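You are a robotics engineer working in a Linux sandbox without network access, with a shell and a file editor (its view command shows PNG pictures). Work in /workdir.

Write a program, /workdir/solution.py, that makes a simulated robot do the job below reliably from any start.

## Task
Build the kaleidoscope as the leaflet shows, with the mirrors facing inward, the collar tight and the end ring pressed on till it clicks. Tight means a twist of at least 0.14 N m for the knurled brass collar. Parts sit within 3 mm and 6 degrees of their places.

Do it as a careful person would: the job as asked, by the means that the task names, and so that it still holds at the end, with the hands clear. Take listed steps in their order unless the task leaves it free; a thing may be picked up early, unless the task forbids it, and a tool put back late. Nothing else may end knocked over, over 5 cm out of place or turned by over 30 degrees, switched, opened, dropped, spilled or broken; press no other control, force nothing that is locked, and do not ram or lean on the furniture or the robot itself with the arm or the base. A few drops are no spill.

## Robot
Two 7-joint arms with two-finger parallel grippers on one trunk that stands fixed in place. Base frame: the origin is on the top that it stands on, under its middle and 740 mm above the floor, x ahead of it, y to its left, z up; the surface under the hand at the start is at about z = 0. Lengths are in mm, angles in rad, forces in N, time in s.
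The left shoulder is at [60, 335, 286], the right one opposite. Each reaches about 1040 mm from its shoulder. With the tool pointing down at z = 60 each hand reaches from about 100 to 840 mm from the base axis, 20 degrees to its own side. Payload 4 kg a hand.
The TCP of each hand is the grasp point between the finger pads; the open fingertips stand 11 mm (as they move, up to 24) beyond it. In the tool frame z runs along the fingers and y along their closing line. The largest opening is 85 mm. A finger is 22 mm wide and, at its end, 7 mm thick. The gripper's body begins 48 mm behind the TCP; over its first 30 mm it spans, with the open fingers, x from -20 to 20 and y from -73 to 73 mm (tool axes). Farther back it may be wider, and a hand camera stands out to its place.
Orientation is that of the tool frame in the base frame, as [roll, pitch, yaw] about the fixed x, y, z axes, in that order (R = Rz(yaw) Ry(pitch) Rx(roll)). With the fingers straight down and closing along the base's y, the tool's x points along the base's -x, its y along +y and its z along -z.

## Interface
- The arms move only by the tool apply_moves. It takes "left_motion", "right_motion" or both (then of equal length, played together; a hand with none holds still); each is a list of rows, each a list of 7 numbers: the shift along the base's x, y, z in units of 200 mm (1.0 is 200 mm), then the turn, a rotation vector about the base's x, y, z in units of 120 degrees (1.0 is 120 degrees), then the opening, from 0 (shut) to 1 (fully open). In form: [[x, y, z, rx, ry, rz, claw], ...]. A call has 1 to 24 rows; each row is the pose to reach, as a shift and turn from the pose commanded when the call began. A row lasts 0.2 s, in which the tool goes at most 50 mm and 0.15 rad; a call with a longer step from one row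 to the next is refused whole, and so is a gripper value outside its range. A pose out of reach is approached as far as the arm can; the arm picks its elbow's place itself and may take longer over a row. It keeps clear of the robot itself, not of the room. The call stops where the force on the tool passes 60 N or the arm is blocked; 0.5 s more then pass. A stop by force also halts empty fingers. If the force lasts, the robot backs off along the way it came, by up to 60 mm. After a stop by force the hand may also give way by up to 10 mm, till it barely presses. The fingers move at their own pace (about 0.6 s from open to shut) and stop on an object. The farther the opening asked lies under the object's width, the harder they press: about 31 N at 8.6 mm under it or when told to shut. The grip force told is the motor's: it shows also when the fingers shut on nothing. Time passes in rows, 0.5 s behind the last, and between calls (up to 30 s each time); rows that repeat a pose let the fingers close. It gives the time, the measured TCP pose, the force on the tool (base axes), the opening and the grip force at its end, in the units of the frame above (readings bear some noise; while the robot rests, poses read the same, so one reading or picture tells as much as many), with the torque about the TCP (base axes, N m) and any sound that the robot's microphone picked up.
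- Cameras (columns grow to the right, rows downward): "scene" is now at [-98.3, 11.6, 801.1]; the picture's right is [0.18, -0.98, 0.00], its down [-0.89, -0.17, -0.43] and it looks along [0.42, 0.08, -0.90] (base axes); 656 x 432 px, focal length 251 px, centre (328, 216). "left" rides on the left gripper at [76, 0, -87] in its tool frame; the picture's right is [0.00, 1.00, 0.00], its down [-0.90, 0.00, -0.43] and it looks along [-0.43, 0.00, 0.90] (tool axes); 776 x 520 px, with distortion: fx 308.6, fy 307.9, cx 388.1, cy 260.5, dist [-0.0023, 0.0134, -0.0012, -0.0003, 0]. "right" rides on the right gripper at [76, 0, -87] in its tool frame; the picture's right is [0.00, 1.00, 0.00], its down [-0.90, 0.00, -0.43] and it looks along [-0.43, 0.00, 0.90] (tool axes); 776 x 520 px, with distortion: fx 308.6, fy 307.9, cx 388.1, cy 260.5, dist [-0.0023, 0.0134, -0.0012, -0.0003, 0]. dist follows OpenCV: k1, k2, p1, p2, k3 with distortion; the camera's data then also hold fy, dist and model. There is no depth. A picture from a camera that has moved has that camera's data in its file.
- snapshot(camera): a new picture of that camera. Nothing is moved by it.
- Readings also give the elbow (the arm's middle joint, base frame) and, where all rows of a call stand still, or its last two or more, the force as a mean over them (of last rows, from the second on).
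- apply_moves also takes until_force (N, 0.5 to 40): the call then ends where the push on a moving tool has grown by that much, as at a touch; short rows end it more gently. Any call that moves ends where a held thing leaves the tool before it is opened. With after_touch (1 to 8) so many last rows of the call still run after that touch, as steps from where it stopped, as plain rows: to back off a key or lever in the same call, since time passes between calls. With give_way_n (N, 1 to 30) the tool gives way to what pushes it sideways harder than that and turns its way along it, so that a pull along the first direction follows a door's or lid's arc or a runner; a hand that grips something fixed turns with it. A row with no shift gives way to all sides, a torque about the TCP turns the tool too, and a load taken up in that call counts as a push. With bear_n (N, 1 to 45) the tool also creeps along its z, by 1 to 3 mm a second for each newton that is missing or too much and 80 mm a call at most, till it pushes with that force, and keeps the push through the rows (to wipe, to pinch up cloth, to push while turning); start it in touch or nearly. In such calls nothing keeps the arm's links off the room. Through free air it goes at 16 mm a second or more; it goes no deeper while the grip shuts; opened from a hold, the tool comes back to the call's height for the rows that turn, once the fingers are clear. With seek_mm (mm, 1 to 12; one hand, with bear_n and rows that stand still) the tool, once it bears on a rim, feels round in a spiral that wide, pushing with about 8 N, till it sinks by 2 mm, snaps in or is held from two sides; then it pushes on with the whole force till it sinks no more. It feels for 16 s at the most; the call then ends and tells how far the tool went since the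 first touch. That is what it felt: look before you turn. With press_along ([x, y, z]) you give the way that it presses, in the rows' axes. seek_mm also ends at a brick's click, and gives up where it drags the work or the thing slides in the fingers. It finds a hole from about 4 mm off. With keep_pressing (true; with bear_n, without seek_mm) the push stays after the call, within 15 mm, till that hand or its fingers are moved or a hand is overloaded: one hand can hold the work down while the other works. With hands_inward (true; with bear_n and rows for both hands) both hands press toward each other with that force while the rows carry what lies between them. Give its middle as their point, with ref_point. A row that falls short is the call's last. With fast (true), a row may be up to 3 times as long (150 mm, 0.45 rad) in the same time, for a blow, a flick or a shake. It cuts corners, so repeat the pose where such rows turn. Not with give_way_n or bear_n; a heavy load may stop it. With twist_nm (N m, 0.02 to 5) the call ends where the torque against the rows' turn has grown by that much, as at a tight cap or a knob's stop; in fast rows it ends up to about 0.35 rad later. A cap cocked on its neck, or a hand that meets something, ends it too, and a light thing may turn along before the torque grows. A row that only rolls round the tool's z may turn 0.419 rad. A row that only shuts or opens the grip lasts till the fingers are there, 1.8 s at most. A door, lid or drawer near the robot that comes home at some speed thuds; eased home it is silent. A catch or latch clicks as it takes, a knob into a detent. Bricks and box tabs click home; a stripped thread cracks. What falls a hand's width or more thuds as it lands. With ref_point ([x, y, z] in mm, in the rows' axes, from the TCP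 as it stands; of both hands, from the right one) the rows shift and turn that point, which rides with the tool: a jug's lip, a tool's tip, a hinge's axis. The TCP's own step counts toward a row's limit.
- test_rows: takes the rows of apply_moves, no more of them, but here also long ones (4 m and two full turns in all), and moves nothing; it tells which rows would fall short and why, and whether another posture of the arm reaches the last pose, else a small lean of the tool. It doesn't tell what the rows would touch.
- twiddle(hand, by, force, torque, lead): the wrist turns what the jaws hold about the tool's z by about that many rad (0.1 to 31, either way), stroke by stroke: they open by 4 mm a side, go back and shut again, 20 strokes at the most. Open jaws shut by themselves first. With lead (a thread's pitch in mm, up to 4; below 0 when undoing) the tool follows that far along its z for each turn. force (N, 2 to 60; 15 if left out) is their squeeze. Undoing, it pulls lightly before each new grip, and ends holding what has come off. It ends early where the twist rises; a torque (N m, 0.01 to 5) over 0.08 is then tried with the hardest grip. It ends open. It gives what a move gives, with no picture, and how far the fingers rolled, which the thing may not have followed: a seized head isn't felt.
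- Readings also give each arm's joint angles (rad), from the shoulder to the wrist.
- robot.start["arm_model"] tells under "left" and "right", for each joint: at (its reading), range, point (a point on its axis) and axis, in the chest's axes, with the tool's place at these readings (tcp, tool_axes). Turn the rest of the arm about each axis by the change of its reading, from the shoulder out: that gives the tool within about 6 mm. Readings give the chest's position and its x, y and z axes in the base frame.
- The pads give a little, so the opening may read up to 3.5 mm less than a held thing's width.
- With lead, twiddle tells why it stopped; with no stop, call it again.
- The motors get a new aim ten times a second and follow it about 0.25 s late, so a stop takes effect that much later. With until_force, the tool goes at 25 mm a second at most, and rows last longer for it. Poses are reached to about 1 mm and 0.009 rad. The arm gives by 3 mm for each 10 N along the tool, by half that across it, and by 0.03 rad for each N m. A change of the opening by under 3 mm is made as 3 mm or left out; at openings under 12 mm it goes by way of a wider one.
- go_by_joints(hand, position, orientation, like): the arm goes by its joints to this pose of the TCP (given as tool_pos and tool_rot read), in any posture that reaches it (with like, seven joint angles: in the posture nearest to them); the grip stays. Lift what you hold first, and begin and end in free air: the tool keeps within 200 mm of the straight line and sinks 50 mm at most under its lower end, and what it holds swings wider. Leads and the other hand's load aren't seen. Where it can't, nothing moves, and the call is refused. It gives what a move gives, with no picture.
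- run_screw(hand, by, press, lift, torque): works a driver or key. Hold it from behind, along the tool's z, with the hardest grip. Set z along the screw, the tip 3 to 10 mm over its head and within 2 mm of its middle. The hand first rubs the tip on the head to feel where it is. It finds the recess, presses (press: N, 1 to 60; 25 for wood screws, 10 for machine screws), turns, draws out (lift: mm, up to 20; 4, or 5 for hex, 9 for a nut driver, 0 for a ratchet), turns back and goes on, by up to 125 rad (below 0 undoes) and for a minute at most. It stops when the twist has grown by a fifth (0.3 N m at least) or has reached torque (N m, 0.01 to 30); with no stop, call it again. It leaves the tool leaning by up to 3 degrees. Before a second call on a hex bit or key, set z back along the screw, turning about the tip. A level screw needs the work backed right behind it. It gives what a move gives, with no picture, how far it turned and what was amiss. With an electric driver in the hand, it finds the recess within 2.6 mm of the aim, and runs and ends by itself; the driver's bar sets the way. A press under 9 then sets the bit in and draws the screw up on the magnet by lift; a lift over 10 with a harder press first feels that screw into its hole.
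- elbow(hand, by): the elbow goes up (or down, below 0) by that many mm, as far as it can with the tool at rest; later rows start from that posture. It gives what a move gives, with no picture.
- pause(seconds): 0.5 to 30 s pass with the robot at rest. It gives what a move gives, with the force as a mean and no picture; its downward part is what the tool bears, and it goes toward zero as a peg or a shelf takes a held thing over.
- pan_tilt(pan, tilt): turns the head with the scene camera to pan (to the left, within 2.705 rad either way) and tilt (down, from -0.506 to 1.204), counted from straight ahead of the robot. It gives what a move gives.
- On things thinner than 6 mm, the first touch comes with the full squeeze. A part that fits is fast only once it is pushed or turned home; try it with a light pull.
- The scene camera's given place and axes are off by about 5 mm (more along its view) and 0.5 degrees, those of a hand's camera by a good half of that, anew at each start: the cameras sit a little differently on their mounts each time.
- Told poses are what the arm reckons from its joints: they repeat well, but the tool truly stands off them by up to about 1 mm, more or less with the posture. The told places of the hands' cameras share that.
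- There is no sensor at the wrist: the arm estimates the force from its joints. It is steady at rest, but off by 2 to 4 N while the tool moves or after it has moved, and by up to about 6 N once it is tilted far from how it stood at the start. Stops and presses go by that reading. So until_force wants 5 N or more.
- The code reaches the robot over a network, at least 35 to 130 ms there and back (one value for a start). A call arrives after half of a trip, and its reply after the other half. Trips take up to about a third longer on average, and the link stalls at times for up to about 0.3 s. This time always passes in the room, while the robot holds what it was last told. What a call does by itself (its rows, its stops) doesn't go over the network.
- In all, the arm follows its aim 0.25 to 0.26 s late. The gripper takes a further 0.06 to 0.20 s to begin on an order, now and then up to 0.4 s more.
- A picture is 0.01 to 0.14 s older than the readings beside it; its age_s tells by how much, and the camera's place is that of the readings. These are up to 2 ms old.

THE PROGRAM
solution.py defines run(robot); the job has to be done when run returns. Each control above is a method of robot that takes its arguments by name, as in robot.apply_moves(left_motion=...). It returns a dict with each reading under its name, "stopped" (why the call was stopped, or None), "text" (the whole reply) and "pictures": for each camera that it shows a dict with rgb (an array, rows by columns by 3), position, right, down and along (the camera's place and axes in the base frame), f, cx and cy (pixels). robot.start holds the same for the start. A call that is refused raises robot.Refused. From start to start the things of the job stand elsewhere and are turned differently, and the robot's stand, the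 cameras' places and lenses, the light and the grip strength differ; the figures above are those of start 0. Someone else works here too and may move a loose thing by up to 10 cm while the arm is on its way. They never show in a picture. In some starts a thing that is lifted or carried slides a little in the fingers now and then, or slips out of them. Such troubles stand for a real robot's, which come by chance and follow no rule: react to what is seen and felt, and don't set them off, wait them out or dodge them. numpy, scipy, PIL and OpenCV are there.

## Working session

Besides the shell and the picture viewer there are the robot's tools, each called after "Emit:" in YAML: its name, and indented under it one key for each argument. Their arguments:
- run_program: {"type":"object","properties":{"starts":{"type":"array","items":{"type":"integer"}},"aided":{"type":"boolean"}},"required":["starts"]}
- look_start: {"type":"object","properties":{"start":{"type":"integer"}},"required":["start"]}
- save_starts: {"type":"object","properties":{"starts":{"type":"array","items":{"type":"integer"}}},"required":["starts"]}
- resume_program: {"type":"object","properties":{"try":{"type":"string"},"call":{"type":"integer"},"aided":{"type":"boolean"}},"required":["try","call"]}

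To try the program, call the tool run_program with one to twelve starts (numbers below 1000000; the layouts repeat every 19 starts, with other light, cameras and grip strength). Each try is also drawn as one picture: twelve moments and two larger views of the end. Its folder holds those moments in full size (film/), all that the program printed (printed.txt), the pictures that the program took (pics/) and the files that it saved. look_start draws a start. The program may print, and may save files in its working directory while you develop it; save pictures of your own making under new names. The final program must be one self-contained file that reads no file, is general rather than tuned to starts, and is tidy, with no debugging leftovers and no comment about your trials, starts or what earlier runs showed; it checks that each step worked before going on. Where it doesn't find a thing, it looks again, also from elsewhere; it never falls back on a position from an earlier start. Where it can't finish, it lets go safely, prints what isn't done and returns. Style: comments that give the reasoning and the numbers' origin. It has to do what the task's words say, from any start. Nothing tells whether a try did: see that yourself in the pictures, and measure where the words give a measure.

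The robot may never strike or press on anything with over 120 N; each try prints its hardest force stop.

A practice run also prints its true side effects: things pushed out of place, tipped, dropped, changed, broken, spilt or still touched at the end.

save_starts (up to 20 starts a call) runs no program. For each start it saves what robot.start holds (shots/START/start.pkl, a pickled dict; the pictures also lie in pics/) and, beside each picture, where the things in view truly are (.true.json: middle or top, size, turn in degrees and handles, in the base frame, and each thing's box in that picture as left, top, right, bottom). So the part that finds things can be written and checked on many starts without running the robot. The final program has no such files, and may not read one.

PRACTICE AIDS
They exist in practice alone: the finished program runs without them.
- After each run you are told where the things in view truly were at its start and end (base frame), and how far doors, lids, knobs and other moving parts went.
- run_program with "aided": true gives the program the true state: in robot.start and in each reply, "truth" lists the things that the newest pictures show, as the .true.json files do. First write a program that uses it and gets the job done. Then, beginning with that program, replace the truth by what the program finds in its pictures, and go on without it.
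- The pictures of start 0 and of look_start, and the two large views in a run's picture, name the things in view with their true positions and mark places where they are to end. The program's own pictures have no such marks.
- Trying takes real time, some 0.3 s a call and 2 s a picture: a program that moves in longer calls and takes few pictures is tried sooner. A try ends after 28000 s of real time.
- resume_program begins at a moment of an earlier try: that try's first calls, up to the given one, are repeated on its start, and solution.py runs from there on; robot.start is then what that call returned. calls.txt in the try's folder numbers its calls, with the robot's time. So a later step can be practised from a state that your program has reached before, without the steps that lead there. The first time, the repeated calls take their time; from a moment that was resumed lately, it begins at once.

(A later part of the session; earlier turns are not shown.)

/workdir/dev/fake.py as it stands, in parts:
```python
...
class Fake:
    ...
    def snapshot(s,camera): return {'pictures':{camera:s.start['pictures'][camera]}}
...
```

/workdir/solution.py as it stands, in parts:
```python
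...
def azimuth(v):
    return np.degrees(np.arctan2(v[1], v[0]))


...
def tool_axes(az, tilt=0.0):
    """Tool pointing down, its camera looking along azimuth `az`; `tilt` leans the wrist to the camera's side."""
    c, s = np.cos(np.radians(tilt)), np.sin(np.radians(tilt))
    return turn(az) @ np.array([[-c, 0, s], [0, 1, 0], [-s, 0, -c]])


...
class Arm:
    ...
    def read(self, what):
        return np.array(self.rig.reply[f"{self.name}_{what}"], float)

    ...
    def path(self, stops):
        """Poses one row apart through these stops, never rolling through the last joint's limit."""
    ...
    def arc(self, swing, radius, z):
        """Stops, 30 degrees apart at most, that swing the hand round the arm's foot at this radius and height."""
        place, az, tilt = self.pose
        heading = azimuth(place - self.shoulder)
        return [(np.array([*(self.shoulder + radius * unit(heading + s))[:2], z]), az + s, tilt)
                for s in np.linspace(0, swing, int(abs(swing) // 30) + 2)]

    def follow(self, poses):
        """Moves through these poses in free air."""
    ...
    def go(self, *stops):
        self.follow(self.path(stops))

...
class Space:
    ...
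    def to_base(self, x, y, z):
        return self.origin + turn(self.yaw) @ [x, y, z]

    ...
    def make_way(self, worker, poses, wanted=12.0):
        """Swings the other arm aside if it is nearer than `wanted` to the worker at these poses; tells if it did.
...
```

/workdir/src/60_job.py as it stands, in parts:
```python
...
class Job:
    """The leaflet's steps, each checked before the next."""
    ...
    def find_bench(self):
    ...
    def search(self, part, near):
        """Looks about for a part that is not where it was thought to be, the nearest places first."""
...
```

```bash
cd /workdir; ls; ls runs* 2>/dev/null | tail -5; d=$(ls -d */020* 2>/dev/null | head -1); echo $d; cat dev/load.py; cat dev/fake.py
```

```text
dev
pics
runs
shots
solution.py
src
start0
t1.py
t2.py
t3.py
018_start3
018_start5
018_start6
019_start1
020_start9
runs/020_start9
import glob,json,pickle,sys
exec(''.join(open(f).read() for f in sorted(glob.glob('/workdir/src/[0-8]*.py'))))
np.set_printoptions(precision=2,suppress=True,linewidth=170)
BOARDS=json.load(open('/workdir/dev/boards.json'))
def pic(f):
    c=json.load(open(f.replace('.png','.json')));c['rgb']=cv2.imread(f)[:,:,::-1].copy();return c
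def view(f,m=np.zeros(6)): return View(pic(f),np.array(m,float))
def patch(v,c,z,half=35,res=.15,yaw=0,g=.6):
    a=np.arange(-half,half+1e-6,res)
    im=v.colours(level_grid(c,yaw,-a,-a,z))
    return np.ascontiguousarray((np.clip(im/255,0,1)**g*255).astype(np.uint8))
def ring(im,r,half=35,res=.15,col=(0,255,255),c=(0,0)):
    for a in np.arange(0,360,15):
        cv2.circle(im,(int(round((half-c[1]+r*np.cos(np.radians(a)))/res)),int(round((half-c[0]+r*np.sin(np.radians(a)))/res))),1,col,-1)
    return im
def mont(ims,cols,f='/tmp/m.png'):
    H=max(i.shape[0] for i in ims);W=max(i.shape[1] for i in ims)
    ims=[np.pad(i,((0,H-i.shape[0]),(0,W-i.shape[1]),(0,0))) for i in ims]
    while len(ims)%cols: ims.append(ims[0]*0)
    cv2.imwrite(f,np.vstack([np.hstack(ims[i:i+cols]) for i in range(0,len(ims),cols)])[:,:,::-1])
def label(im,t): cv2.putText(im,t,(4,14),0,.45,(255,255,0),1);return im
M0=np.array([-.03,.05,2.9,-2.16e-3,-1.5e-3,-2.63e-3])
def snaps(run):
    """call number -> picture file"""
    calls=[int(l.split()[0]) for l in open(run+'/calls.txt') if l.strip().endswith('snapshot')]
    return dict(zip(calls,[f for f in sorted(glob.glob(run+'/pics/*.png')) if '/000_' not in f]))
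def overlay(v,arcs,centre,half=70,k=5,col=(0,255,255)):
    c=v.pixels(np.array(centre,float)).round().astype(int)
    im=np.pad((np.clip(v.rgb/255,0,1)**.7*255).astype(np.uint8),((half,half),(half,half),(0,0)))[c[1]:c[1]+2*half,c[0]:c[0]+2*half]
    im=cv2.resize(im,None,fx=k,fy=k,interpolation=cv2.INTER_CUBIC)
    for a,cl in arcs:
      for p,_,_ in a:
        for q in v.pixels(p): cv2.circle(im,tuple(((q-c+half+.5)*k-.5).round().astype(int)),1,cl,-1)
    return im
# kinematic stand-in: checks the planning on saved starts without the simulator
import sys,pickle,json,time,glob
exec(''.join(open(f).read() for f in sorted(glob.glob('/workdir/src/[0-8]*.py'))))
np.set_printoptions(precision=0,suppress=True,linewidth=170)
B=json.load(open('/workdir/dev/boards.json'))
class Fake:
    class Refused(Exception): pass
    def __init__(s,n):
        s.start=pickle.load(open(f'/workdir/shots/{n}/start.pkl','rb'));s.st=dict(s.start);s.t=0;s.held=0;s.log=[];s.tw=0
    def put(s,arm,p,R):
        sw=arm.swivel;h=arm.name;r0=arm.roll(*arm.pose)
        s.st[h+'_tool_pos']=list(p);s.st[h+'_tool_rot']=list(Rotation.from_matrix(R).as_euler('xyz'))
        az=azimuth(R[:,1])-90;t=np.degrees(np.arcsin(-R[2,0]))
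        m,u,sd=arm.elbow_circle(arm.wrist(p,az,t));s.st[h+'_elbow']=list(m+u*np.cos(sw)+sd*np.sin(sw))
        q=list(s.st[h+'_joint angles']);q[6]+=-arm.roll_sign*np.radians(wrap(arm.roll(p,az,t)-r0));s.st[h+'_joint angles']=q
        job.rig.reply={**job.rig.reply,**s.st}
        if job.space:
            g=job.space.gaps(arm,arm.pose,arm.opening,sw);g[1:3]=99
            s.least=np.minimum(getattr(s,'least',g),g);s.q7=max(getattr(s,'q7',0),abs(np.degrees(q[6])) if q[5]>0 else 0)
    def apply_moves(s,left_motion=None,right_motion=None,**k):
        arm=job.rig.arms[left_motion is None];rows=np.array(left_motion or right_motion);assert 1<=len(rows)<=24
        p,R=arm.place,arm.axes;lp,lr=np.zeros(3),Rotation.identity()
        for r in rows:
            d,w=r[:3]*200,Rotation.from_rotvec(r[3:6]*np.radians(120))
            assert np.linalg.norm(d-lp)<=50 and (w*lr.inv()).magnitude()<=.15,(d-lp,(w*lr.inv()).magnitude())
            lp,lr=d,w;s.put(arm,p+d,w.as_matrix()@R)
        s.t+=.5+.2*len(rows)
        s.st[arm.name+'_grip_width']=max(rows[-1,6]*85,s.held)
        return {**s.st,'stopped':None,'text':'heard: snap'}
    def twiddle(s,hand,by,**k):
        s.t+=8;arm=job.rig.arms[hand=='right'];s.tw+=by;stop=s.tw>19
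        if s.tw==by: s.log.append('twiddle %.0f from roll %.0f'%(np.degrees(by),arm.roll(*arm.pose)))
        for i in range(10): s.put(arm,arm.place,turn(-np.degrees(by)/10)@arm.axes)
        return {**s.st,'stopped':'torque asked for' if stop else None,'text':'','fingers rolled':.1 if stop else by}
    def elbow(s,hand,by):
        arm=job.rig.arms[hand=='right'];m,u,sd=arm.elbow_circle(arm.wrist(*arm.pose));s.st[hand+'_elbow']=list(m+u);s.log.append('ELBOW');return dict(s.st)
    def snapshot(s,camera): return {'pictures':{camera:s.start['pictures'][camera]}}
def S(b): return Sighting(np.array(b,float),1,0,None,None)
def true(x,y,z): return np.array([*b[:2],0])+turn(b[2])@[x,y,z]
find_board=lambda v:(np.array(b[:2])+[15,-10],b[2]+1,1.5)
fit_round=lambda v,e,g,search=3:S(true(0,0,g[2]))
calibrate=lambda v,s:(np.zeros(6),s[0].bottom,.1)
slot_direction=lambda v,c:(b[2]+60)%120
def find_strip(v,g,az,r): R.held=2.6;return g
shows_blue=lambda *a:True
mat_colour=lambda *a:0
strip_in_hand=lambda v,p,t,top:(top+122*UP,0)
fit_held=lambda v,p,b,t:(1,b,UP)
MOVED={}
def spot(v,part,sp): R.held=part.width;return S(true(*MOVED.get(part.name,part.home)))
_pp=Job.plan_part
def pp(s,part,bt):
    r=_pp(s,part,bt);R.log.append('%s %s t%d c%.0f'%(part.name[:5],r.arm.name[0],r.tilt,r.cost));return r
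Job.plan_part=pp
_es=Job.enter_slot
def es(s,plan,slot,top): R.log.append('m %s c%.0f'%(plan.arm.name[0],plan.cost));_es(s,plan,slot,top)
Job.enter_slot=es
_mw=Space.make_way
def mw(s,w,*p):
    r=_mw(s,w,*p)
    if r: R.log.append('WAY %s'%s.rig.other(w).place)
    return r
Space.make_way=mw
_pl=Space.plan
def pl(s,a,g):
    r=_pl(s,a,g)
    if r[0]<12: R.log.append('GAP %.0f'%r[0])
    return r
Space.plan=pl
_ji=Job.__init__
def ji(s,r):
    global job;_ji(s,r);job=s
Job.__init__=ji
if __name__=='__main__':
  for n in sys.argv[1:]:
    b=B[n];R=Fake(n);t=time.time();print('start',n,end=' ');run(R)
    print('   t %.0f cpu %.0f'%(R.t,time.time()-t),R.least,'q7 %.0f'%R.q7,' | '.join(R.log))
```

```bash
cd /workdir; grep -n "" runs/020_start9/printed.txt | cut -c1-260 | sed -n 1,200p
```

```text
1:    find_board (array([ 195., -295.]), np.float64(0.0), np.float32(1.4237065)) [0.5s]
2:    plan_mirror left cost 16 pick 90 put 150 slot 60 
3:    plan_mirror left cost 54 pick -90 put 90 slot 180 
4:    plan_mirror left cost 62 pick -90 put 210 slot 300 
5:    plan_mirror right cost 27 pick 90 put 150 slot 60 
6:    plan_mirror right cost inf pick 90 put 270 slot 180 
7:    plan_mirror right cost 51 pick -90 put 210 slot 300 
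8:#1 R t3 n6 [ 242.8 -499.9  392.5] az-30.0 tl-0.2 roll-167 q7 -171 sw6 F [-1.8, 0.1, 0.1] w 85.2
9:    make_way MOVED 
10:#2 L t6 n10 [ 221.1 -295.2  275.5] az0.1 tl0.2 roll-104 q7 106 sw1 F [-0.2, 0.0, 0.9] w 85.2
11:#3 snap left
12:    fit_round [ 189.49 -300.08  142.  ] q1.00 g-0.37 d [-5.51 -5.08] 
13:#4 L t7 n3 [ 250.3 -320.1  184.7] az0.0 tl0.0 roll-106 q7 107 sw0 F [0.3, 1.5, 2.0] w 85.2
14:#5 snap left
15:    fit_round [ 189.85 -300.56  142.  ] q1.00 g-0.31 d [ 0.36 -0.48] 
16:#6 L t8 n2 [ 211.2 -254.9  195.2] az-0.1 tl-0.1 roll-105 q7 107 sw2 F [-0.3, -0.8, 0.9] w 85.2
17:#7 snap left
18:    fit_round [ 189.67 -300.15  142.  ] q1.00 g-0.29 d [-0.18  0.41] 
19:#8 L t12 n14 [ 216.1 -225.8  225.8] az-254.8 tl-0.2 roll-1 q7 14 sw19 F [0.0, -0.8, 1.4] w 85.2
20:#9 snap left
21:    fit_round [ 191.1  -300.72  142.  ] q1.00 g-0.34 d [ 1.43 -0.57] 
22:#10 L t13 elbow [ 215.8 -225.4  225. ] az-254.9 tl-0.0 roll-1 q7 9 sw11 F [-0.7, 0.2, 1.0] w 85.2 left hand out of reach, approached as far as the arm can: row 1
23:#11 L t17 n14 [ 183.  -328.2  184.2] az-150.0 tl-0.2 roll110 q7 -98 sw30 F [-0.3, 0.9, 0.7] w 85.2
24:#12 snap left
25:    fit_round [ 191.66 -299.47  142.  ] q1.00 g-0.32 d [0.55 1.25] 
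26:#13 L t19 elbow [ 182.9 -328.4  184.9] az-150.1 tl-0.1 roll109 q7 -106 sw6 F [-0.8, 0.8, -0.1] w 85.2 left hand out of reach, approached as far as the arm can: row 1
27:#14 L t20 n3 [ 150.7 -293.7  282.6] az-150.0 tl11.9 roll106 q7 -104 sw2 F [-0.7, 0.5, -0.1] w 85.2
28:#15 snap left
29:    fit_round [ 191.3  -299.54  142.  ] q1.00 g-0.27 d [-0.35 -0.07] 
30:    calibrate [ 0.53  0.77 -0.45] [-1.54 -1.77 -1.44] [ 190.64 -300.12  142.  ] 0.12 
31:    slot_direction 60.34 
32:    plan_mirror left cost 9 pick 90 put 150 slot 60 
33:#16 L t24 n17 [ 195.1 -179.8  205.3] az-269.5 tl0.0 roll-14 q7 6 sw-12 F [-0.9, -0.9, 1.0] w 25.7
34:#17 snap left
35:    find_strip [-0.26 -0.5   0.  ] 
36:    shows_blue True 
37:#18 L t25 n2 [ 165.6 -195.   176.6] az-269.9 tl0.4 roll-11 q7 2 sw-13 F [0.5, 0.2, 1.1] w 25.7
38:#19 L t27 n7 uf6 [ 165.3 -195.9  151.4] az-269.9 tl0.3 roll-11 q7 2 sw-13 F [-0.1, 0.8, 2.3] w 25.7
39:    settle #19 err [-0.33  0.26 -0.09] 
40:#20 L t28 n1 [ 165.3 -195.8  151.2] az-269.9 tl0.3 roll-11 q7 2 sw-13 F [-0.2, 0.9, 2.3] w 2.8
41:#21 L t31 n9 [ 166.  -195.3  301.8] az-269.9 tl0.4 roll-11 q7 4 sw-14 F [-0.5, 0.2, 0.3] w 2.8
42:#22 L t33 n9 [ 195.7 -291.   291.9] az-209.6 tl-0.2 roll48 q7 -49 sw-7 F [-0.3, 0.0, 0.7] w 2.8
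43:#23 snap left
44:    strip_in_hand top [-0.23 -0.    9.2 ] -> (array([  0.22,   0.25, 132.19]), np.float64(0.2082976154866915)) 
45:    fit_round [ 190.5  -299.99  142.  ] q0.96 g-0.17 d [-0.14  0.13] 
46:#24 L t35 n8 uf5 [ 195.7 -289.9  277.7] az-209.7 tl-0.2 roll48 q7 -49 sw-7 F [-0.2, 0.4, 1.8] w 2.8
47:    settle #26 err [ 0.14 -0.14  0.51] 
48:#27 L t40 n12 uf5 [ 195.3 -289.6  270.2] az-209.7 tl-0.2 roll48 q7 -49 sw-7 F [-0.1, 0.6, 0.9] w 2.8
49:#28 L t45 n19 uf7 [ 195.7 -290.   177.7] az-209.7 tl-0.2 roll48 q7 -50 sw-6 F [0.9, 0.1, 0.8] w 2.8
50:#29 L t46 n1 [ 195.7 -290.1  178.6] az-209.7 tl-0.2 roll48 q7 -50 sw-6 F [0.5, 0.2, 0.5] w 13.9
51:#30 L t47 n1 [ 195.3 -289.7  208.5] az-209.7 tl-0.2 roll48 q7 -50 sw-6 F [-0.1, 0.3, 1.0] w 13.9
52:#31 snap left
53:    find_strip [-0.71  0.05  0.  ] 
54:    plan_mirror left cost 63 pick -90 put 90 slot 180 
55:#32 L t51 n16 [ 194.9 -146.   204.8] az-89.5 tl0.2 roll165 q7 -154 sw12 F [-1.1, 0.5, 0.6] w 24.8
56:#33 snap left
57:    find_strip [-0.39  0.81  0.  ] 
58:    shows_blue True 
59:#34 L t52 n2 [ 165.4 -130.3  176.5] az-89.7 tl0.0 roll167 q7 -156 sw11 F [-0.2, -0.2, 1.7] w 24.8
60:#35 L t54 n7 uf6 [ 165.  -129.3  151.3] az-89.7 tl-0.1 roll167 q7 -155 sw11 F [-0.3, 0.5, 0.9] w 24.8
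61:    settle #35 err [-0.6  -0.45 -0.19] 
62:#36 L t55 n1 [ 165.  -129.3  151.2] az-89.7 tl-0.1 roll167 q7 -155 sw11 F [-0.4, 0.6, 0.9] w 2.8
63:#37 L t58 n9 [ 165.2 -129.2  301.9] az-89.7 tl-0.5 roll167 q7 -159 sw10 F [0.5, 0.1, 0.4] w 2.8
64:#38 L t63 n22 [ 178. -287.  293.] az-254.4 tl-0.0 roll5 q7 -8 sw-13 F [0.3, 0.7, 0.2] w 2.8
65:#39 L t64 n2 [ 179.8 -301.   293.3] az-269.9 tl-0.0 roll-11 q7 8 sw-16 F [-1.3, 0.5, 2.3] w 2.8
66:#40 snap left
67:    strip_in_hand top [-0.6  0.   9.2] -> (array([ -0.39,  -0.42, 132.12]), np.float64(0.09959155067773363)) 
68:    fit_round [ 190.43 -300.12  142.  ] q0.78 g-0.25 d [-0.21  0.  ] 
69:#41 L t66 n9 uf5 [ 179.1 -300.6  277. ] az-269.7 tl0.0 roll-10 q7 7 sw-15 F [0.7, -0.2, 1.2] w 2.8
70:    settle #43 err [ 0.28  0.17 -0.22] 
71:#44 L t71 n12 uf5 [ 178.5 -300.4  269.3] az-269.7 tl0.0 roll-10 q7 7 sw-15 F [-0.5, 0.8, 1.6] w 2.8
72:#45 L t73 n19 uf7 [ 178.3 -300.2  249.6] az-269.7 tl0.0 roll-10 q7 6 sw-15 F [-0.3, -0.6, 1.0] w 2.8 left hand out of reach, approached as far as the arm can: row 5 (row 5: the arm would meet the other arm; short by 4.0 mm and 0.0 rad)
73:#46 L t74 n1 [ 178.2 -300.2  249.8] az-269.7 tl0.0 roll-10 q7 6 sw-15 F [-0.3, -0.7, 1.2] w 13.9
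74:#47 L t74 n1 [ 178.4 -300.   279.3] az-269.8 tl-0.0 roll-10 q7 7 sw-15 F [-0.9, 0.1, 0.7] w 13.9
75:#48 snap left
76:    find_strip [0.33 0.19 0.  ] 
77:    plan_mirror left cost 69 pick -90 put 210 slot 300 
78:#49 L t80 n22 [192.9 -99.7 211.2] az-104.7 tl0.4 roll148 q7 -138 sw9 F [0.4, -0.1, 1.3] w 24.8
79:#50 L t80 n2 [194.3 -81.  205. ] az-89.8 tl-0.2 roll162 q7 -151 sw10 F [-0.6, 0.1, 1.6] w 24.8
80:#51 snap left
81:    find_strip [-0.19  1.28  0.  ] 
82:    shows_blue True 
83:#52 L t82 n2 [165.7 -65.2 176.7] az-89.5 tl0.1 roll166 q7 -154 sw9 F [0.8, 0.4, 1.9] w 24.8
84:#53 L t83 n7 uf6 [165.4 -65.  151.1] az-89.5 tl0.0 roll166 q7 -153 sw9 F [-0.2, 0.4, 1.6] w 24.8
85:    settle #53 err [-0.08 -0.2  -0.39] 
86:#54 L t84 n1 [165.4 -64.9 150.9] az-89.5 tl0.0 roll166 q7 -153 sw9 F [-0.1, 0.3, 1.7] w 2.8
87:#55 L t87 n9 [165.5 -64.9 301.7] az-89.5 tl0.0 roll166 q7 -158 sw8 F [0.5, -0.2, -0.2] w 2.8
88:#56 L t89 n9 [ 196.8 -310.2  292.8] az-150.1 tl-0.1 roll108 q7 -106 sw6 F [0.1, 0.2, 1.8] w 2.8
89:#57 snap left
90:    strip_in_hand top [-0.18  0.    8.9 ] -> (array([  0.36,   0.18, 132.73]), np.float64(0.25169273476697507)) 
91:    fit_round [ 190.67 -300.2   142.  ] q0.76 g-0.14 d [ 0.03 -0.08] 
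92:#60 L t94 n8 uf5 [ 195.4 -309.7  277.7] az-149.4 tl-0.1 roll109 q7 -106 sw7 F [0.5, -0.1, 0.6] w 2.8
93:    settle #66 err [ 0.04 -0.08  0.08] 
94:#67 L t104 n12 uf5 [ 195.6 -309.6  269.6] az-149.4 tl-0.1 roll109 q7 -106 sw7 F [-0.2, 0.2, 1.1] w 2.8
95:#68 L t108 n19 uf7 [ 195.5 -309.2  178.2] az-149.4 tl-0.1 roll109 q7 -104 sw8 F [0.3, 0.2, 1.7] w 2.8
96:#69 L t110 n1 [ 195.6 -309.4  179. ] az-149.4 tl-0.1 roll109 q7 -104 sw8 F [0.5, 0.4, 2.2] w 13.9
97:#70 L t110 n1 [ 195.7 -309.7  208.6] az-149.4 tl-0.1 roll109 q7 -105 sw7 F [-0.4, 0.5, 0.8] w 13.9
98:#71 snap left
99:    find_strip [-0.5  -0.07  0.  ] 
100:    plan_part collar cost 9 left tilt 0 pick 225 put 75 
101:#72 L t113 n8 [ 269.  -129.7   90.9] az-134.7 tl-0.2 roll111 q7 -100 sw9 F [-1.8, 0.2, 2.1] w 71.9
102:#73 snap left
103:    spot collar [ 270.92 -129.94   20.  ] q0.95 g-0.32 board [ 81.28 169.7   20.  ] 
104:#74 L t116 n10 uf6 [ 270.9 -129.6   45.6] az-134.7 tl-0.2 roll111 q7 -99 sw8 F [-0.2, 1.6, 1.8] w 71.9
105:    settle #74 err [-0.26 -0.29 -0.16] 
106:#75 L t117 n1 [ 271.1 -129.9   46. ] az-134.7 tl-0.1 roll111 q7 -99 sw9 F [-0.3, 0.8, 2.0] w 56.1
107:#76 L t118 n3 [ 270.9 -129.7   90.8] az-134.7 tl-0.1 roll111 q7 -100 sw9 F [-0.6, -0.1, 0.0] w 56.1
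108:#77 L t123 n20 [ 201.9 -256.6  205.4] az75.1 tl0.3 roll-28 q7 19 sw-18 F [0.2, 0.8, -1.3] w 56.1
109:#78 snap left
110:    fit_round [ 190.66 -300.12  142.  ] q0.86 g-0.23 d [0.02 0.  ] 
111:    fit_held q0.90 d [ 1.78 -0.88 -4.21] tilt 1.4 
112:#79 L t124 n2 [ 190.5 -300.7  191.3] az75.3 tl-0.0 roll-26 q7 19 sw-20 F [-0.6, 0.5, 0.3] w 56.1
113:    settle #84 err [-0.18 -0.13 -0.1 ] 
114:#85 L t135 n24 uf8 [ 189.9 -300.4  165.8] az75.3 tl-0.1 roll-26 q7 18 sw-19 F [-0.5, 0.3, 1.7] w 56.1 TOUCH
115:    land_part bottom 139.8 (landing 139.5) 
116:#86 L t136 n1 [ 190.7 -300.2  165.6] az75.3 tl-0.1 roll-26 q7 18 sw-19 F [-0.4, 0.8, 1.0] w 66.3
117:#87 L t142 n22 [ 191.  -299.8  165.6] az-125.0 tl-0.0 roll133 q7 -128 sw8 F [-0.2, 0.4, 0.1] w 70.4
118:#88 L t142 n1 [ 190.4 -300.2  164.6] az-118.7 tl0.0 roll140 q7 -134 sw9 F [0.4, 0.0, -0.2] w 70.4
119:#89 L t151 twiddle [ 190.4 -299.8  165. ] az-268.8 tl0.1 roll-10 q7 4 sw-17 F [0.4, 0.6, 0.6] w 70.1 fingers rolled: 2.618 strokes: 2
120:#90 L t156 n21 [ 190.4 -300.3  164.5] az-118.2 tl0.3 roll140 q7 -134 sw10 F [0.5, 0.0, 0.5] w 69.8
121:#91 L t164 twiddle [ 190.5 -299.3  163.6] az-268.1 tl0.1 roll-10 q7 3 sw-16 F [0.6, -0.1, 1.0] w 70.4 fingers rolled: 2.618 strokes: 2
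122:#92 L t169 n20 [ 191.  -299.8  163.9] az-118.2 tl-0.4 roll140 q7 -134 sw10 F [-0.7, 0.4, 0.0] w 70.4
123:#93 L t178 twiddle [ 190.1 -300.2  163.9] az-268.2 tl0.4 roll-10 q7 4 sw-15 F [0.1, -0.7, 1.7] w 70.4 fingers rolled: 2.618 strokes: 2
124:#94 L t182 n20 [ 190.9 -299.8  162.8] az-118.2 tl-0.2 roll140 q7 -134 sw10 F [-0.4, 0.8, 1.3] w 70.4
125:#95 L t191 twiddle [ 190.3 -300.1  162.3] az-268.2 tl0.0 roll-10 q7 4 sw-16 F [0.1, -0.4, 0.3] w 69.8 fingers rolled: 2.618 strokes: 2
126:#96 L t196 n20 [ 190.3 -300.1  162.4] az-118.5 tl0.2 roll140 q7 -134 sw10 F [0.2, -0.3, 1.6] w 69.8
127:#97 L t204 twiddle [ 190.2 -300.4  162.6] az-268.7 tl-0.2 roll-10 q7 4 sw-16 F [-0.1, -0.6, 0.7] w 70.4 fingers rolled: 2.618 strokes: 2
128:#98 L t209 n21 [ 190.6 -300.1  162. ] az-118.1 tl0.3 roll140 q7 -134 sw10 F [0.7, 0.5, 0.7] w 70.4
129:#99 L t218 twiddle [ 190.2 -299.8  161.6] az-268.2 tl0.0 roll-10 q7 4 sw-16 F [-0.1, 0.6, 0.3] w 70.4 fingers rolled: 2.618 strokes: 2
130:#100 L t222 n20 [ 190.7 -300.1  161.6] az-118.4 tl-0.2 roll140 q7 -134 sw11 F [-0.1, -0.3, 0.3] w 70.4
131:#101 L t231 twiddle [ 189.8 -300.   161.2] az-268.2 tl-0.0 roll-10 q7 4 sw-15 F [-0.9, -0.3, 1.3] w 69.8 fingers rolled: 2.618 strokes: 2
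132:#102 L t236 n20 [ 190.8 -300.2  159.9] az-118.4 tl0.3 roll140 q7 -133 sw10 F [0.3, 1.0, 1.2] w 69.8
133:#103 L t248 twiddle [ 190.1 -300.   160.2] az-150.3 tl0.2 roll108 q7 -104 sw5 F [-0.3, 0.8, 2.1] w 70.4 fingers rolled: 0.367 strokes: 2 stopped: the twist at the wrist rose to the torque asked for
134:#104 L t250 n5 [ 190.2 -299.9  161. ] az-118.4 tl0.2 roll140 q7 -134 sw10 F [0.2, -0.2, 1.5] w 70.4
135:#105 L t261 twiddle [ 190.7 -299.2  160.6] az-126.8 tl0.1 roll131 q7 -126 sw9 F [0.1, 0.0, 0.9] w 69.8 fingers rolled: 0.035 strokes: 2 stopped: the twist at the wrist rose to the torque asked for
136:#106 L t263 n3 [ 174.5 -322.   213.5] az-126.9 tl0.1 roll133 q7 -129 sw8 F [-0.2, -0.7, 0.9] w 69.8 left hand out of reach, approached as far as the arm can: row 3 (row 3: the arm would meet the other arm; short by 7.0 mm and 0.0 rad)
137:#107 snap left
138:    fit_round [ 190.59 -299.97  135.  ] q0.60 g-0.29 d [-0.07  0.15] 
139:    plan_part clear pane cost 32 left tilt 15 pick 225 put 195 
140:#108 L t264 n6 [ 174.4 -321.8  213.4] az-126.9 tl0.2 roll133 q7 -129 sw9 F [-0.1, -0.8, 0.7] w 60.5 left hand out of reach, approached as far as the arm can: row 1 (row 1: the arm would meet the other arm; short by 20.0 mm and 0.105 rad)
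141:Stopped at clear pane: the left hand fell short of its goal. Not done: clear pane, chip dish, frosted pane, end ring.
142:#109 L t265 n1 [ 174.6 -321.   229.8] az-126.9 tl0.1 roll133 q7 -129 sw8 F [-0.4, -0.8, 1.4] w 60.5
143:#110 L t267 n6 [ 149.9 -180.9  290.1] az-126.9 tl0.3 roll133 q7 -128 sw6 F [0.4, -1.3, 0.6] w 60.5
```

```bash
cd /workdir; ls runs/020_start9 runs/020_start9/film; ls runs/*.png | tail -3
```

```text
runs/020_start9:
calls.txt
film
film.png
pics
printed.txt
solution.py
vision.pkl

runs/020_start9/film:
00_0s.png
01_19s.png
02_36s.png
03_51s.png
04_71s.png
05_91s.png
06_110s.png
07_130s.png
08_164s.png
09_191s.png
10_231s.png
11_267s.pngls: cannot access 'runs/*.png': No such file or directory
```

View /workdir/runs/020_start9/film.png

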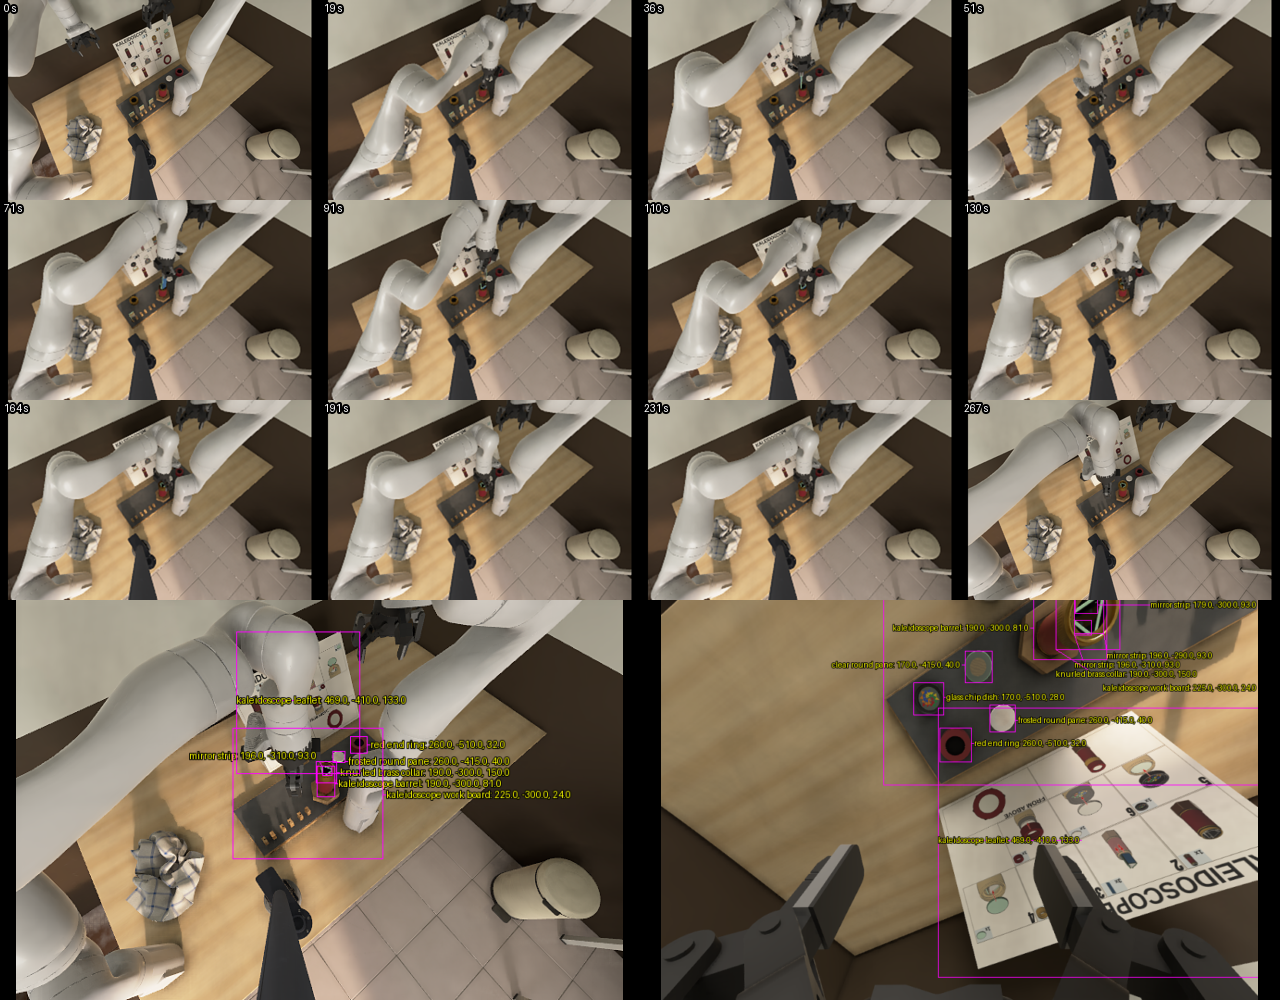

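```bash
cd /workdir; cp solution.py /tmp/solution_dev_backup.py; cat src/[0-5]*.py src/60_job.py > solution.py; cat >> solution.py <<'EOF'

import time
np.set_printoptions(precision=1, suppress=True, linewidth=200)
def run(robot):
    job = Job(robot); job.find_bench()
    L, R = job.rig.arms
    L.opening = 14.0
    job.space.make_way(L, [(job.space.to_base(0, 0, z), az, 0) for z in (180, 290) for az in range(0, 360, 90)], 50)
    L.go((np.array([260, -200, 330.0]), 90, 0))
    def test(arm, poses, opening):
        place, axes = arm.place, arm.axes
        rows = [[*map(float, (p - place) / 200), *map(float, Rotation.from_matrix(tool_axes(az, t) @ axes.T).as_rotvec() / np.radians(120)), opening / 85] for p, az, t in poses]
        r = robot.test_rows(**{arm.name + '_motion': rows})
        return r
    first = True
    for heading in (-43, -77, -110, -140, -167):
        h0 = azimuth(R.place - R.shoulder)
        R.follow(R.path(R.arc(heading - h0, 250, 392)))
        print('heading', heading, R.place, R.az, np.degrees(R.read('joint angles')), R.read('elbow'), R.shoulder)
        for az in (90,):
            t = time.time()
            r = test(L, [(np.array([178, -300, z]), az, 0) for z in (300, 270, 250, 230, 210, 190, 175)], 3)
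            if first: print({k: v for k, v in r.items() if k != 'pictures'}); first = False
            print('  slot', az, r['text'][:400], '%.1f' % (time.time() - t))
        for z in (175, 215, 255):
            for op in (3, 70):
                r = test(L, [(np.array([x, -300, z]), 90, 0) for x in range(230, 140, -5)], op)
                print('  z', z, 'op', op, r['text'][:300])
    p = robot.snapshot(camera='scene')
EOF
python3 -m py_compile solution.py; rm -rf __pycache__
```

```text
(no output)
```

Emit:
run_program:
  starts: [9]

```text
start 9: the program ran to its end; ended at 15 s after 43 calls; force stops 0; side effects: none; picture: runs/021_start9/film.png
truly, at the start (base frame, mm): mirror strip middle [165.0, -65.0, 81.0], turned -90.0 degrees; mirror strip middle [165.0, -130.0, 81.0], turned -90.0 degrees; mirror strip middle [165.0, -195.0, 81.0], turned -90.0 degrees; clear round pane middle [170.0, -415.0, 40.0], turned 0.0 degrees; glass chip dish middle [170.0, -510.0, 28.0], turned 0.0 degrees; frosted round pane middle [260.0, -415.0, 40.0], turned 0.0 degrees; knurled brass collar middle [270.0, -130.0, 35.0], turned 0.0 degrees; red end ring middle [260.0, -510.0, 32.0], turned 0.0 degrees; kaleidoscope leaflet middle [469.0, -410.0, 133.0], turned -91.0 degrees; kaleidoscope barrel middle [190.0, -300.0, 81.0], turned -90.0 degrees; kaleidoscope work board middle [225.0, -300.0, 24.0], turned -90.0 degrees
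truly, at the end (base frame, mm): mirror strip middle [165.0, -65.0, 81.0], turned -90.0 degrees; mirror strip middle [165.0, -130.0, 81.0], turned -90.0 degrees; mirror strip middle [165.0, -195.0, 81.0], turned -90.0 degrees; frosted round pane middle [260.0, -415.0, 40.0], turned 0.0 degrees; knurled brass collar middle [270.0, -130.0, 35.0], turned 0.0 degrees; kaleidoscope barrel middle [190.0, -300.0, 81.0], turned -90.0 degrees; kaleidoscope work board middle [225.0, -300.0, 24.0], turned -90.0 degrees; kaleidoscope leaflet middle [469.0, -410.0, 133.0], turned -91.0 degrees
 the arm would meet the other arm; short by 5.0 mm and 0.0 rad; no clear posture reaches the last pose from here; it does with the tool turned by [-0.367, 0.367, 0.0] rad about the base axes)
  z 255 op 70 left hand would fall short: row 12, 13, 14, 15, 16, 17, 18 (row 12: the arm would meet the other arm; short by 5.0 mm and 0.0 rad; no clear posture reaches the last pose from here; it does with the tool turned by [-0.367, 0.367, 0.0] rad about the base axes)
heading -167 [-182.8 -386.5  391.7] -153.58577557431772 [-131.7  -11.1   27.3   99.7    5.5   90.4 -175. ] [ 108.  -266.9  699. ] [  60.2 -330.1  285.6]
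  slot 90 left hand would fall short: row 4, 5, 6, 7 (row 4: the arm would meet the other arm; short by 10.0 mm and 0.0 rad; no clear posture reaches the last pose from here; it does with the tool turned by [-0.262, 0.0, 0.0] rad about the base axes) 0.7
  z 175 op 3 left hand would fall short: row 11, 12, 13, 14, 15, 16, 17, 18 (row 11: the arm would meet the other arm; short by 3.0 mm and 0.0 rad; no clear posture reaches the last pose from here; it does with the tool turned by [-0.524, 0.0, 0.0] rad about the base axes)
  z 175 op 70 left hand would fall short: row 11, 12, 13, 14, 15, 16, 17, 18 (row 11: the arm would meet the other arm; short by 3.0 mm and 0.0 rad; no clear posture reaches the last pose from here; it does with the tool turned by [-0.524, 0.0, 0.0] rad about the base axes)
  z 215 op 3 left hand would fall short: row 12, 13, 14, 15, 16, 17, 18 (row 12: the arm would meet the other arm; short by 7.0 mm and 0.0 rad; no clear posture reaches the last pose from here; it does with the tool turned by [-0.524, 0.0, 0.0] rad about the base axes)
  z 215 op 70 left hand would fall short: row 12, 13, 14, 15, 16, 17, 18 (row 12: the arm would meet the other arm; short by 7.0 mm and 0.0 rad; no clear posture reaches the last pose from here; it does with the tool turned by [-0.524, 0.0, 0.0] rad about the base axes)
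  z 255 op 3 left hand would fall short: row 13, 14, 15, 16, 17, 18 (row 13: the arm would meet the other arm; short by 5.0 mm and 0.0 rad; no clear posture reaches the last pose from here; it does with the tool turned by [-0.367, 0.367, 0.0] rad about the base axes)
  z 255 op 70 left hand would fall short: row 13, 14, 15, 16, 17, 18 (row 13: the arm would meet the other arm; short by 5.0 mm and 0.0 rad; no clear posture reaches the last pose from here; it does with the tool turned by [-0.367, 0.367, 0.0] rad about the base axes)
```

```bash
cd /workdir; cut -c1-200 runs/021_start9/printed.txt | sed 's/left hand would fall short: //; s/, [0-9, ]*(/ (/' | cut -c1-150; head -3 runs/021_start9/printed.txt | cut -c1-1500
```

```text
heading -43 [ 243.4 -501.3  392.5] -29.99969591318215 [ -21.5   -9.8   17.4   99.2    2.9   90.1 -171.3] [  -7.  -310.   701.1] [  60.2 -330.1  285.6]
{'stopped': None, 'text': 'row 4 (row 4: the arm would meet the other arm; short by 22.0 mm and 0.0 rad; no clear posture reaches the last pose from h
  slot 90 row 4 (row 4: the arm would meet the other arm; short by 22.0 mm and 0.0 rad; no clear posture reaches the last pose from here; it does with
  z 175 op 3 row 12 (row 12: the arm would meet the other arm; short by 4.0 mm and 0.0 rad; no clear posture reaches the last pose from here; it doe
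  z 175 op 70 row 12 (row 12: the arm would meet the other arm; short by 4.0 mm and 0.0 rad; no clear posture reaches the last pose from here; it do
  z 215 op 3 row 12 (row 12: the arm would meet the other arm; short by 7.0 mm and 0.0 rad; no clear posture reaches the last pose from here; it doe
  z 215 op 70 row 12 (row 12: the arm would meet the other arm; short by 7.0 mm and 0.0 rad; no clear posture reaches the last pose from here; it do
  z 255 op 3 row 13 (row 13: the arm would meet the other arm; short by 7.0 mm and 0.0 rad; no clear posture reaches the last pose from here; it does 
  z 255 op 70 row 13 (row 13: the arm would meet the other arm; short by 7.0 mm and 0.0 rad; no clear posture reaches the last pose from here; it does
heading -77 [ 115.6 -573.4  391.4] -63.9189332111857 [ -40.   -11.4   29.2   99.7    5.4   90.3 -175.1] [  -5.1 -282.9  698.9] [  60.2 -330.1  285.6]
  slot 90 row 3 (row 3: the arm would meet the other arm; short by 10.0 mm and 0.0 rad; no clear posture reaches the last pose from here; it does with
  z 175 op 3 row 12 (row 12: the arm would meet the other arm; short by 6.0 mm and 0.0 rad; no clear posture reaches the last pose from here; it doe
  z 175 op 70 row 12 (row 12: the arm would meet the other arm; short by 6.0 mm and 0.0 rad; no clear posture reaches the last pose from here; it do
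  z 215 op 3 row 11 (row 11: the arm would meet the other arm; short by 6.0 mm and 0.0 rad; no clear posture reaches the last pose from here)
  z 215 op 70 row 11 (row 11: the arm would meet the other arm; short by 6.0 mm and 0.0 rad; no clear posture reaches the last pose from here)
  z 255 op 3 row 12 (row 12: the arm would meet the other arm; short by 6.0 mm and 0.0 rad; no clear posture reaches the last pose from here)
  z 255 op 70 row 12 (row 12: the arm would meet the other arm; short by 6.0 mm and 0.0 rad; no clear posture reaches the last pose from here)
heading -110 [ -25.2 -565.2  392.4] -96.86418893516849 [ -72.9  -11.1   29.2   99.4    5.3   90.5 -175.2] [  30.8 -256.9  699. ] [  60.2 -330.1  285.6
  slot 90 row 3 (row 3: the arm would meet the other arm; short by 15.0 mm and 0.0 rad; no clear posture reaches the last pose from here; it does with
  z 175 op 3 row 12 (row 12: the arm would meet the other arm; short by 8.0 mm and 0.0 rad; no clear posture reaches the last pose from here; it doe
  z 175 op 70 row 12 (row 12: the arm would meet the other arm; short by 8.0 mm and 0.0 rad; no clear posture reaches the last pose from here; it do
  z 215 op 3 row 10 (row 10: the arm would meet the other arm; short by 3.0 mm and 0.0 rad; no clear posture reaches the last pose from here
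  z 215 op 70 row 10 (row 10: the arm would meet the other arm; short by 3.0 mm and 0.0 rad; no clear posture reaches the last pose from her
  z 255 op 3 row 11 (row 11: the arm would meet the other arm; short by 4.0 mm and 0.0 rad; no clear posture reaches the last pose from here)
  z 255 op 70 row 11 (row 11: the arm would meet the other arm; short by 4.0 mm and 0.0 rad; no clear posture reaches the last pose from here)
heading -140 [-131.5 -490.1  391.9] -127.00140395039884 [-103.9  -11.3   28.6   99.6    5.2   90.4 -175. ] [  72.9 -252.   699.1] [  60.2 -330.1  285.
  slot 90 row 3 (row 3: the arm would meet the other arm; short by 9.0 mm and 0.0 rad; no clear posture reaches the last pose from here; it does with 
  z 175 op 3 row 12 (row 12: the arm would meet the other arm; short by 6.0 mm and 0.0 rad; no clear posture reaches the last pose from here; it doe
  z 175 op 70 row 12 (row 12: the arm would meet the other arm; short by 6.0 mm and 0.0 rad; no clear posture reaches the last pose from here; it do
  z 215 op 3 row 11 (row 11: the arm would meet the other arm; short by 5.0 mm and 0.0 rad; no clear posture reaches the last pose from here; it
  z 215 op 70 row 11 (row 11: the arm would meet the other arm; short by 5.0 mm and 0.0 rad; no clear posture reaches the last pose from here; i
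  z 255 op 3 row 12 (row 12: the arm would meet the other arm; short by 5.0 mm and 0.0 rad; no clear posture reaches the last pose from here; it doe
  z 255 op 70 row 12 (row 12: the arm would meet the other arm; short by 5.0 mm and 0.0 rad; no clear posture reaches the last pose from here; it do
heading -167 [-182.8 -386.5  391.7] -153.58577557431772 [-131.7  -11.1   27.3   99.7    5.5   90.4 -175. ] [ 108.  -266.9  699. ] [  60.2 -330.1  285.
  slot 90 row 4 (row 4: the arm would meet the other arm; short by 10.0 mm and 0.0 rad; no clear posture reaches the last pose from here; it does with
  z 175 op 3 row 11 (row 11: the arm would meet the other arm; short by 3.0 mm and 0.0 rad; no clear posture reaches the last pose from here; it
  z 175 op 70 row 11 (row 11: the arm would meet the other arm; short by 3.0 mm and 0.0 rad; no clear posture reaches the last pose from here; i
  z 215 op 3 row 12 (row 12: the arm would meet the other arm; short by 7.0 mm and 0.0 rad; no clear posture reaches the last pose from here; it doe
  z 215 op 70 row 12 (row 12: the arm would meet the other arm; short by 7.0 mm and 0.0 rad; no clear posture reaches the last pose from here; it do
  z 255 op 3 row 13 (row 13: the arm would meet the other arm; short by 5.0 mm and 0.0 rad; no clear posture reaches the last pose from here; it does 
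  z 255 op 70 row 13 (row 13: the arm would meet the other arm; short by 5.0 mm and 0.0 rad; no clear posture reaches the last pose from here; it does
heading -43 [ 243.4 -501.3  392.5] -29.99969591318215 [ -21.5   -9.8   17.4   99.2    2.9   90.1 -171.3] [  -7.  -310.   701.1] [  60.2 -330.1  285.6]
{'stopped': None, 'text': 'left hand would fall short: row 4, 5, 6, 7 (row 4: the arm would meet the other arm; short by 22.0 mm and 0.0 rad; no clear posture reaches the last pose from here; it does with the tool turned by [-0.262, 0.0, 0.0] rad about the base axes)', 'left hand would fall short': 'row 4, 5, 6, 7 (row 4: the arm would meet the other arm; short by 22.0 mm and 0.0 rad; no clear posture reaches the last pose from here; it does with the tool turned by [-0.262, 0.0, 0.0] rad about the base axes)'}
  slot 90 left hand would fall short: row 4, 5, 6, 7 (row 4: the arm would meet the other arm; short by 22.0 mm and 0.0 rad; no clear posture reaches the last pose from here; it does with the tool turned by [-0.262, 0.0, 0.0] rad about the base axes) 0.7
```

```bash
cd /workdir; cat src/[0-5]*.py src/60_job.py > solution.py; cat >> solution.py <<'EOF'

import time, re, pickle
np.set_printoptions(precision=1, suppress=True, linewidth=200)
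def run(robot):
    job = Job(robot); job.find_bench()
    L, R = job.rig.arms
    L.opening = 14.0
    job.space.make_way(L, [(job.space.to_base(0, 0, z), az, 0) for z in (180, 290) for az in range(0, 360, 90)], 50)
    L.go((np.array([260, -270, 330.0]), 90, 0))
    def test(arm, poses, opening):
        place, axes = arm.place, arm.axes
        rows = [[*map(float, (p - place) / 200), *map(float, Rotation.from_matrix(tool_axes(az, t) @ axes.T).as_rotvec() / np.radians(120)), opening / 85] for p, az, t in poses]
        r = robot.test_rows(**{arm.name + '_motion': rows})
        return r['text']
    data = []
    print(R.place, R.az, np.degrees(R.read('joint angles')), R.read('elbow'))
    def limit(az, t, z, y=-300):
        xs = np.arange(214, 145, -3.0)
        txt = test(L, [(np.array([250, y, z]), az, t)] + [(np.array([x, y, z]), az, t) for x in xs], 3)
        m = re.search(r'\(row (\d+): ([^;]*); short by ([\d.]+)', txt)
        v = (xs[int(m[1]) - 2] + float(m[3]) if int(m[1]) > 1 else 999) if m else 0
        data.append((az, t, z, y, v, txt))
        return '%3.0f%s' % (v, ' ' if not m or 'other' in m[2] else '*')
    for z in (165, 190, 215, 245, 275):
        print('z', z, [limit(az, 0, z) for az in (-60, -30, 0, 30, 60, 90, 120, 150, 180, 210, 240, 268)])
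    for az in (90, 268):
        for t in (-20, -15, -10, 10, 15, 20):
            print('az', az, 't', t, [limit(az, t, z) for z in (175, 195, 215, 235, 255)])
    pickle.dump((data, job.rig.reply['right_elbow'], R.pose), open('probe.pkl', 'wb'))
    for heading in (-25, -10):
        h0 = azimuth(R.place - R.shoulder)
        L.go((np.array([260, -150, 330.0]), 90, 0))
        R.follow(R.path(R.arc(heading - h0, 250, 392)))
        print(R.place, R.az, np.degrees(R.read('joint angles')), R.read('elbow'))
        print([limit(90, 0, z) for z in (175, 195, 215, 235, 255)])
EOF
python3 -m py_compile solution.py; rm -rf __pycache__
```

```text
(no output)
```

Emit:
run_program:
  starts: [9]

```text
start 9: the program ran to its end; ended at 18 s after 136 calls; force stops 0; side effects: none; picture: runs/022_start9/film.png
truly, at the start (base frame, mm): mirror strip middle [165.0, -65.0, 81.0], turned -90.0 degrees; mirror strip middle [165.0, -130.0, 81.0], turned -90.0 degrees; mirror strip middle [165.0, -195.0, 81.0], turned -90.0 degrees; clear round pane middle [170.0, -415.0, 40.0], turned 0.0 degrees; glass chip dish middle [170.0, -510.0, 28.0], turned 0.0 degrees; frosted round pane middle [260.0, -415.0, 40.0], turned 0.0 degrees; knurled brass collar middle [270.0, -130.0, 35.0], turned 0.0 degrees; red end ring middle [260.0, -510.0, 32.0], turned 0.0 degrees; kaleidoscope leaflet middle [469.0, -410.0, 133.0], turned -91.0 degrees; kaleidoscope barrel middle [190.0, -300.0, 81.0], turned -90.0 degrees; kaleidoscope work board middle [225.0, -300.0, 24.0], turned -90.0 degrees
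truly, at the end (base frame, mm): mirror strip middle [165.0, -65.0, 81.0], turned -90.0 degrees; mirror strip middle [165.0, -130.0, 81.0], turned -90.0 degrees; mirror strip middle [165.0, -195.0, 81.0], turned -90.0 degrees; clear round pane middle [170.0, -415.0, 40.0], turned 0.0 degrees; glass chip dish middle [170.0, -510.0, 28.0], turned 0.0 degrees; frosted round pane middle [260.0, -415.0, 40.0], turned 0.0 degrees; knurled brass collar middle [270.0, -130.0, 35.0], turned 0.0 degrees; red end ring middle [260.0, -510.0, 32.0], turned 0.0 degrees; kaleidoscope barrel middle [190.0, -300.0, 81.0], turned -90.0 degrees; kaleidoscope leaflet middle [469.0, -410.0, 133.0], turned -91.0 degrees; kaleidoscope work board middle [225.0, -300.0, 24.0], turned -90.0 degrees
[ 242.  -500.3  392.7] -30.11465248304932 [ -21.5   -9.8   17.5   99.2    2.8   90.4 -171.3] [  -7.  -309.9  700.9]
z 165 ['177 ', '197 ', '214 ', '203 ', '186 ', '178 ', '177 ', '164 ', '172 ', '173 ', '156 ', '178 ']
z 190 ['178 ', '184 ', '216 ', '203 ', '171 ', '180 ', '178 ', '165 ', '173 ', '174 ', '160 ', '181 ']
z 215 ['180 ', '170 ', '210 ', '198 ', '164 ', '182 ', '180 ', '165 ', '173 ', '174 ', '165 ', '183 ']
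z 245 ['178 ', '  0 ', '194 ', '184 ', '163 ', '180 ', '178 ', '151 ', '162 ', '163 ', '164 ', '181 ']
z 275 ['164 ', '  0 ', '  0 ', '153 ', '154 ', '165 ', '164 ', '  0 ', '  0 ', '  0 ', '155 ', '165 ']
az 90 t -20 ['168 ', '171 ', '174 ', '175 ', '169 ']
az 90 t -15 ['172 ', '175 ', '177 ', '178 ', '172 ']
az 90 t -10 ['175 ', '177 ', '180 ', '180 ', '174 ']
az 90 t 10 ['180 ', '999*', '999*', '999*', '999*']
az 90 t 15 ['999*', '999*', '999*', '999*', '999*']
az 90 t 20 ['999*', '999*', '999*', '999*', '999*']
az 268 t -20 ['999*', '999*', '999*', '999*', '999*']
az 268 t -15 ['999*', '999*', '999*', '999*', '999*']
az 268 t -10 ['181 ', '999*', '999*', '999*', '999*']
az 268 t 10 ['175 ', '177 ', '179 ', '180 ', '174 ']
az 268 t 15 ['171 ', '174 ', '177 ', '178 ', '171 ']
az 268 t 20 ['166 ', '170 ', '173 ', '174 ', '169 ']
[ 288.1 -436.2  391.5] -11.893221593694975 [ -14.4   -8.8    8.4   98.9    1.7   90.  -169.2] [  -3.  -318.9  702. ]
['178 ', '179 ', '180 ', '181 ', '175 ']
[ 305.6 -373.   392.7] 3.1860138459964844 [  -8.5   -8.8    1.    98.7    0.5   90.2 -167.3] [  -4.9 -326.   701.8]
['999 ', '999 ', '999 ', '999 ', '999 ']
```

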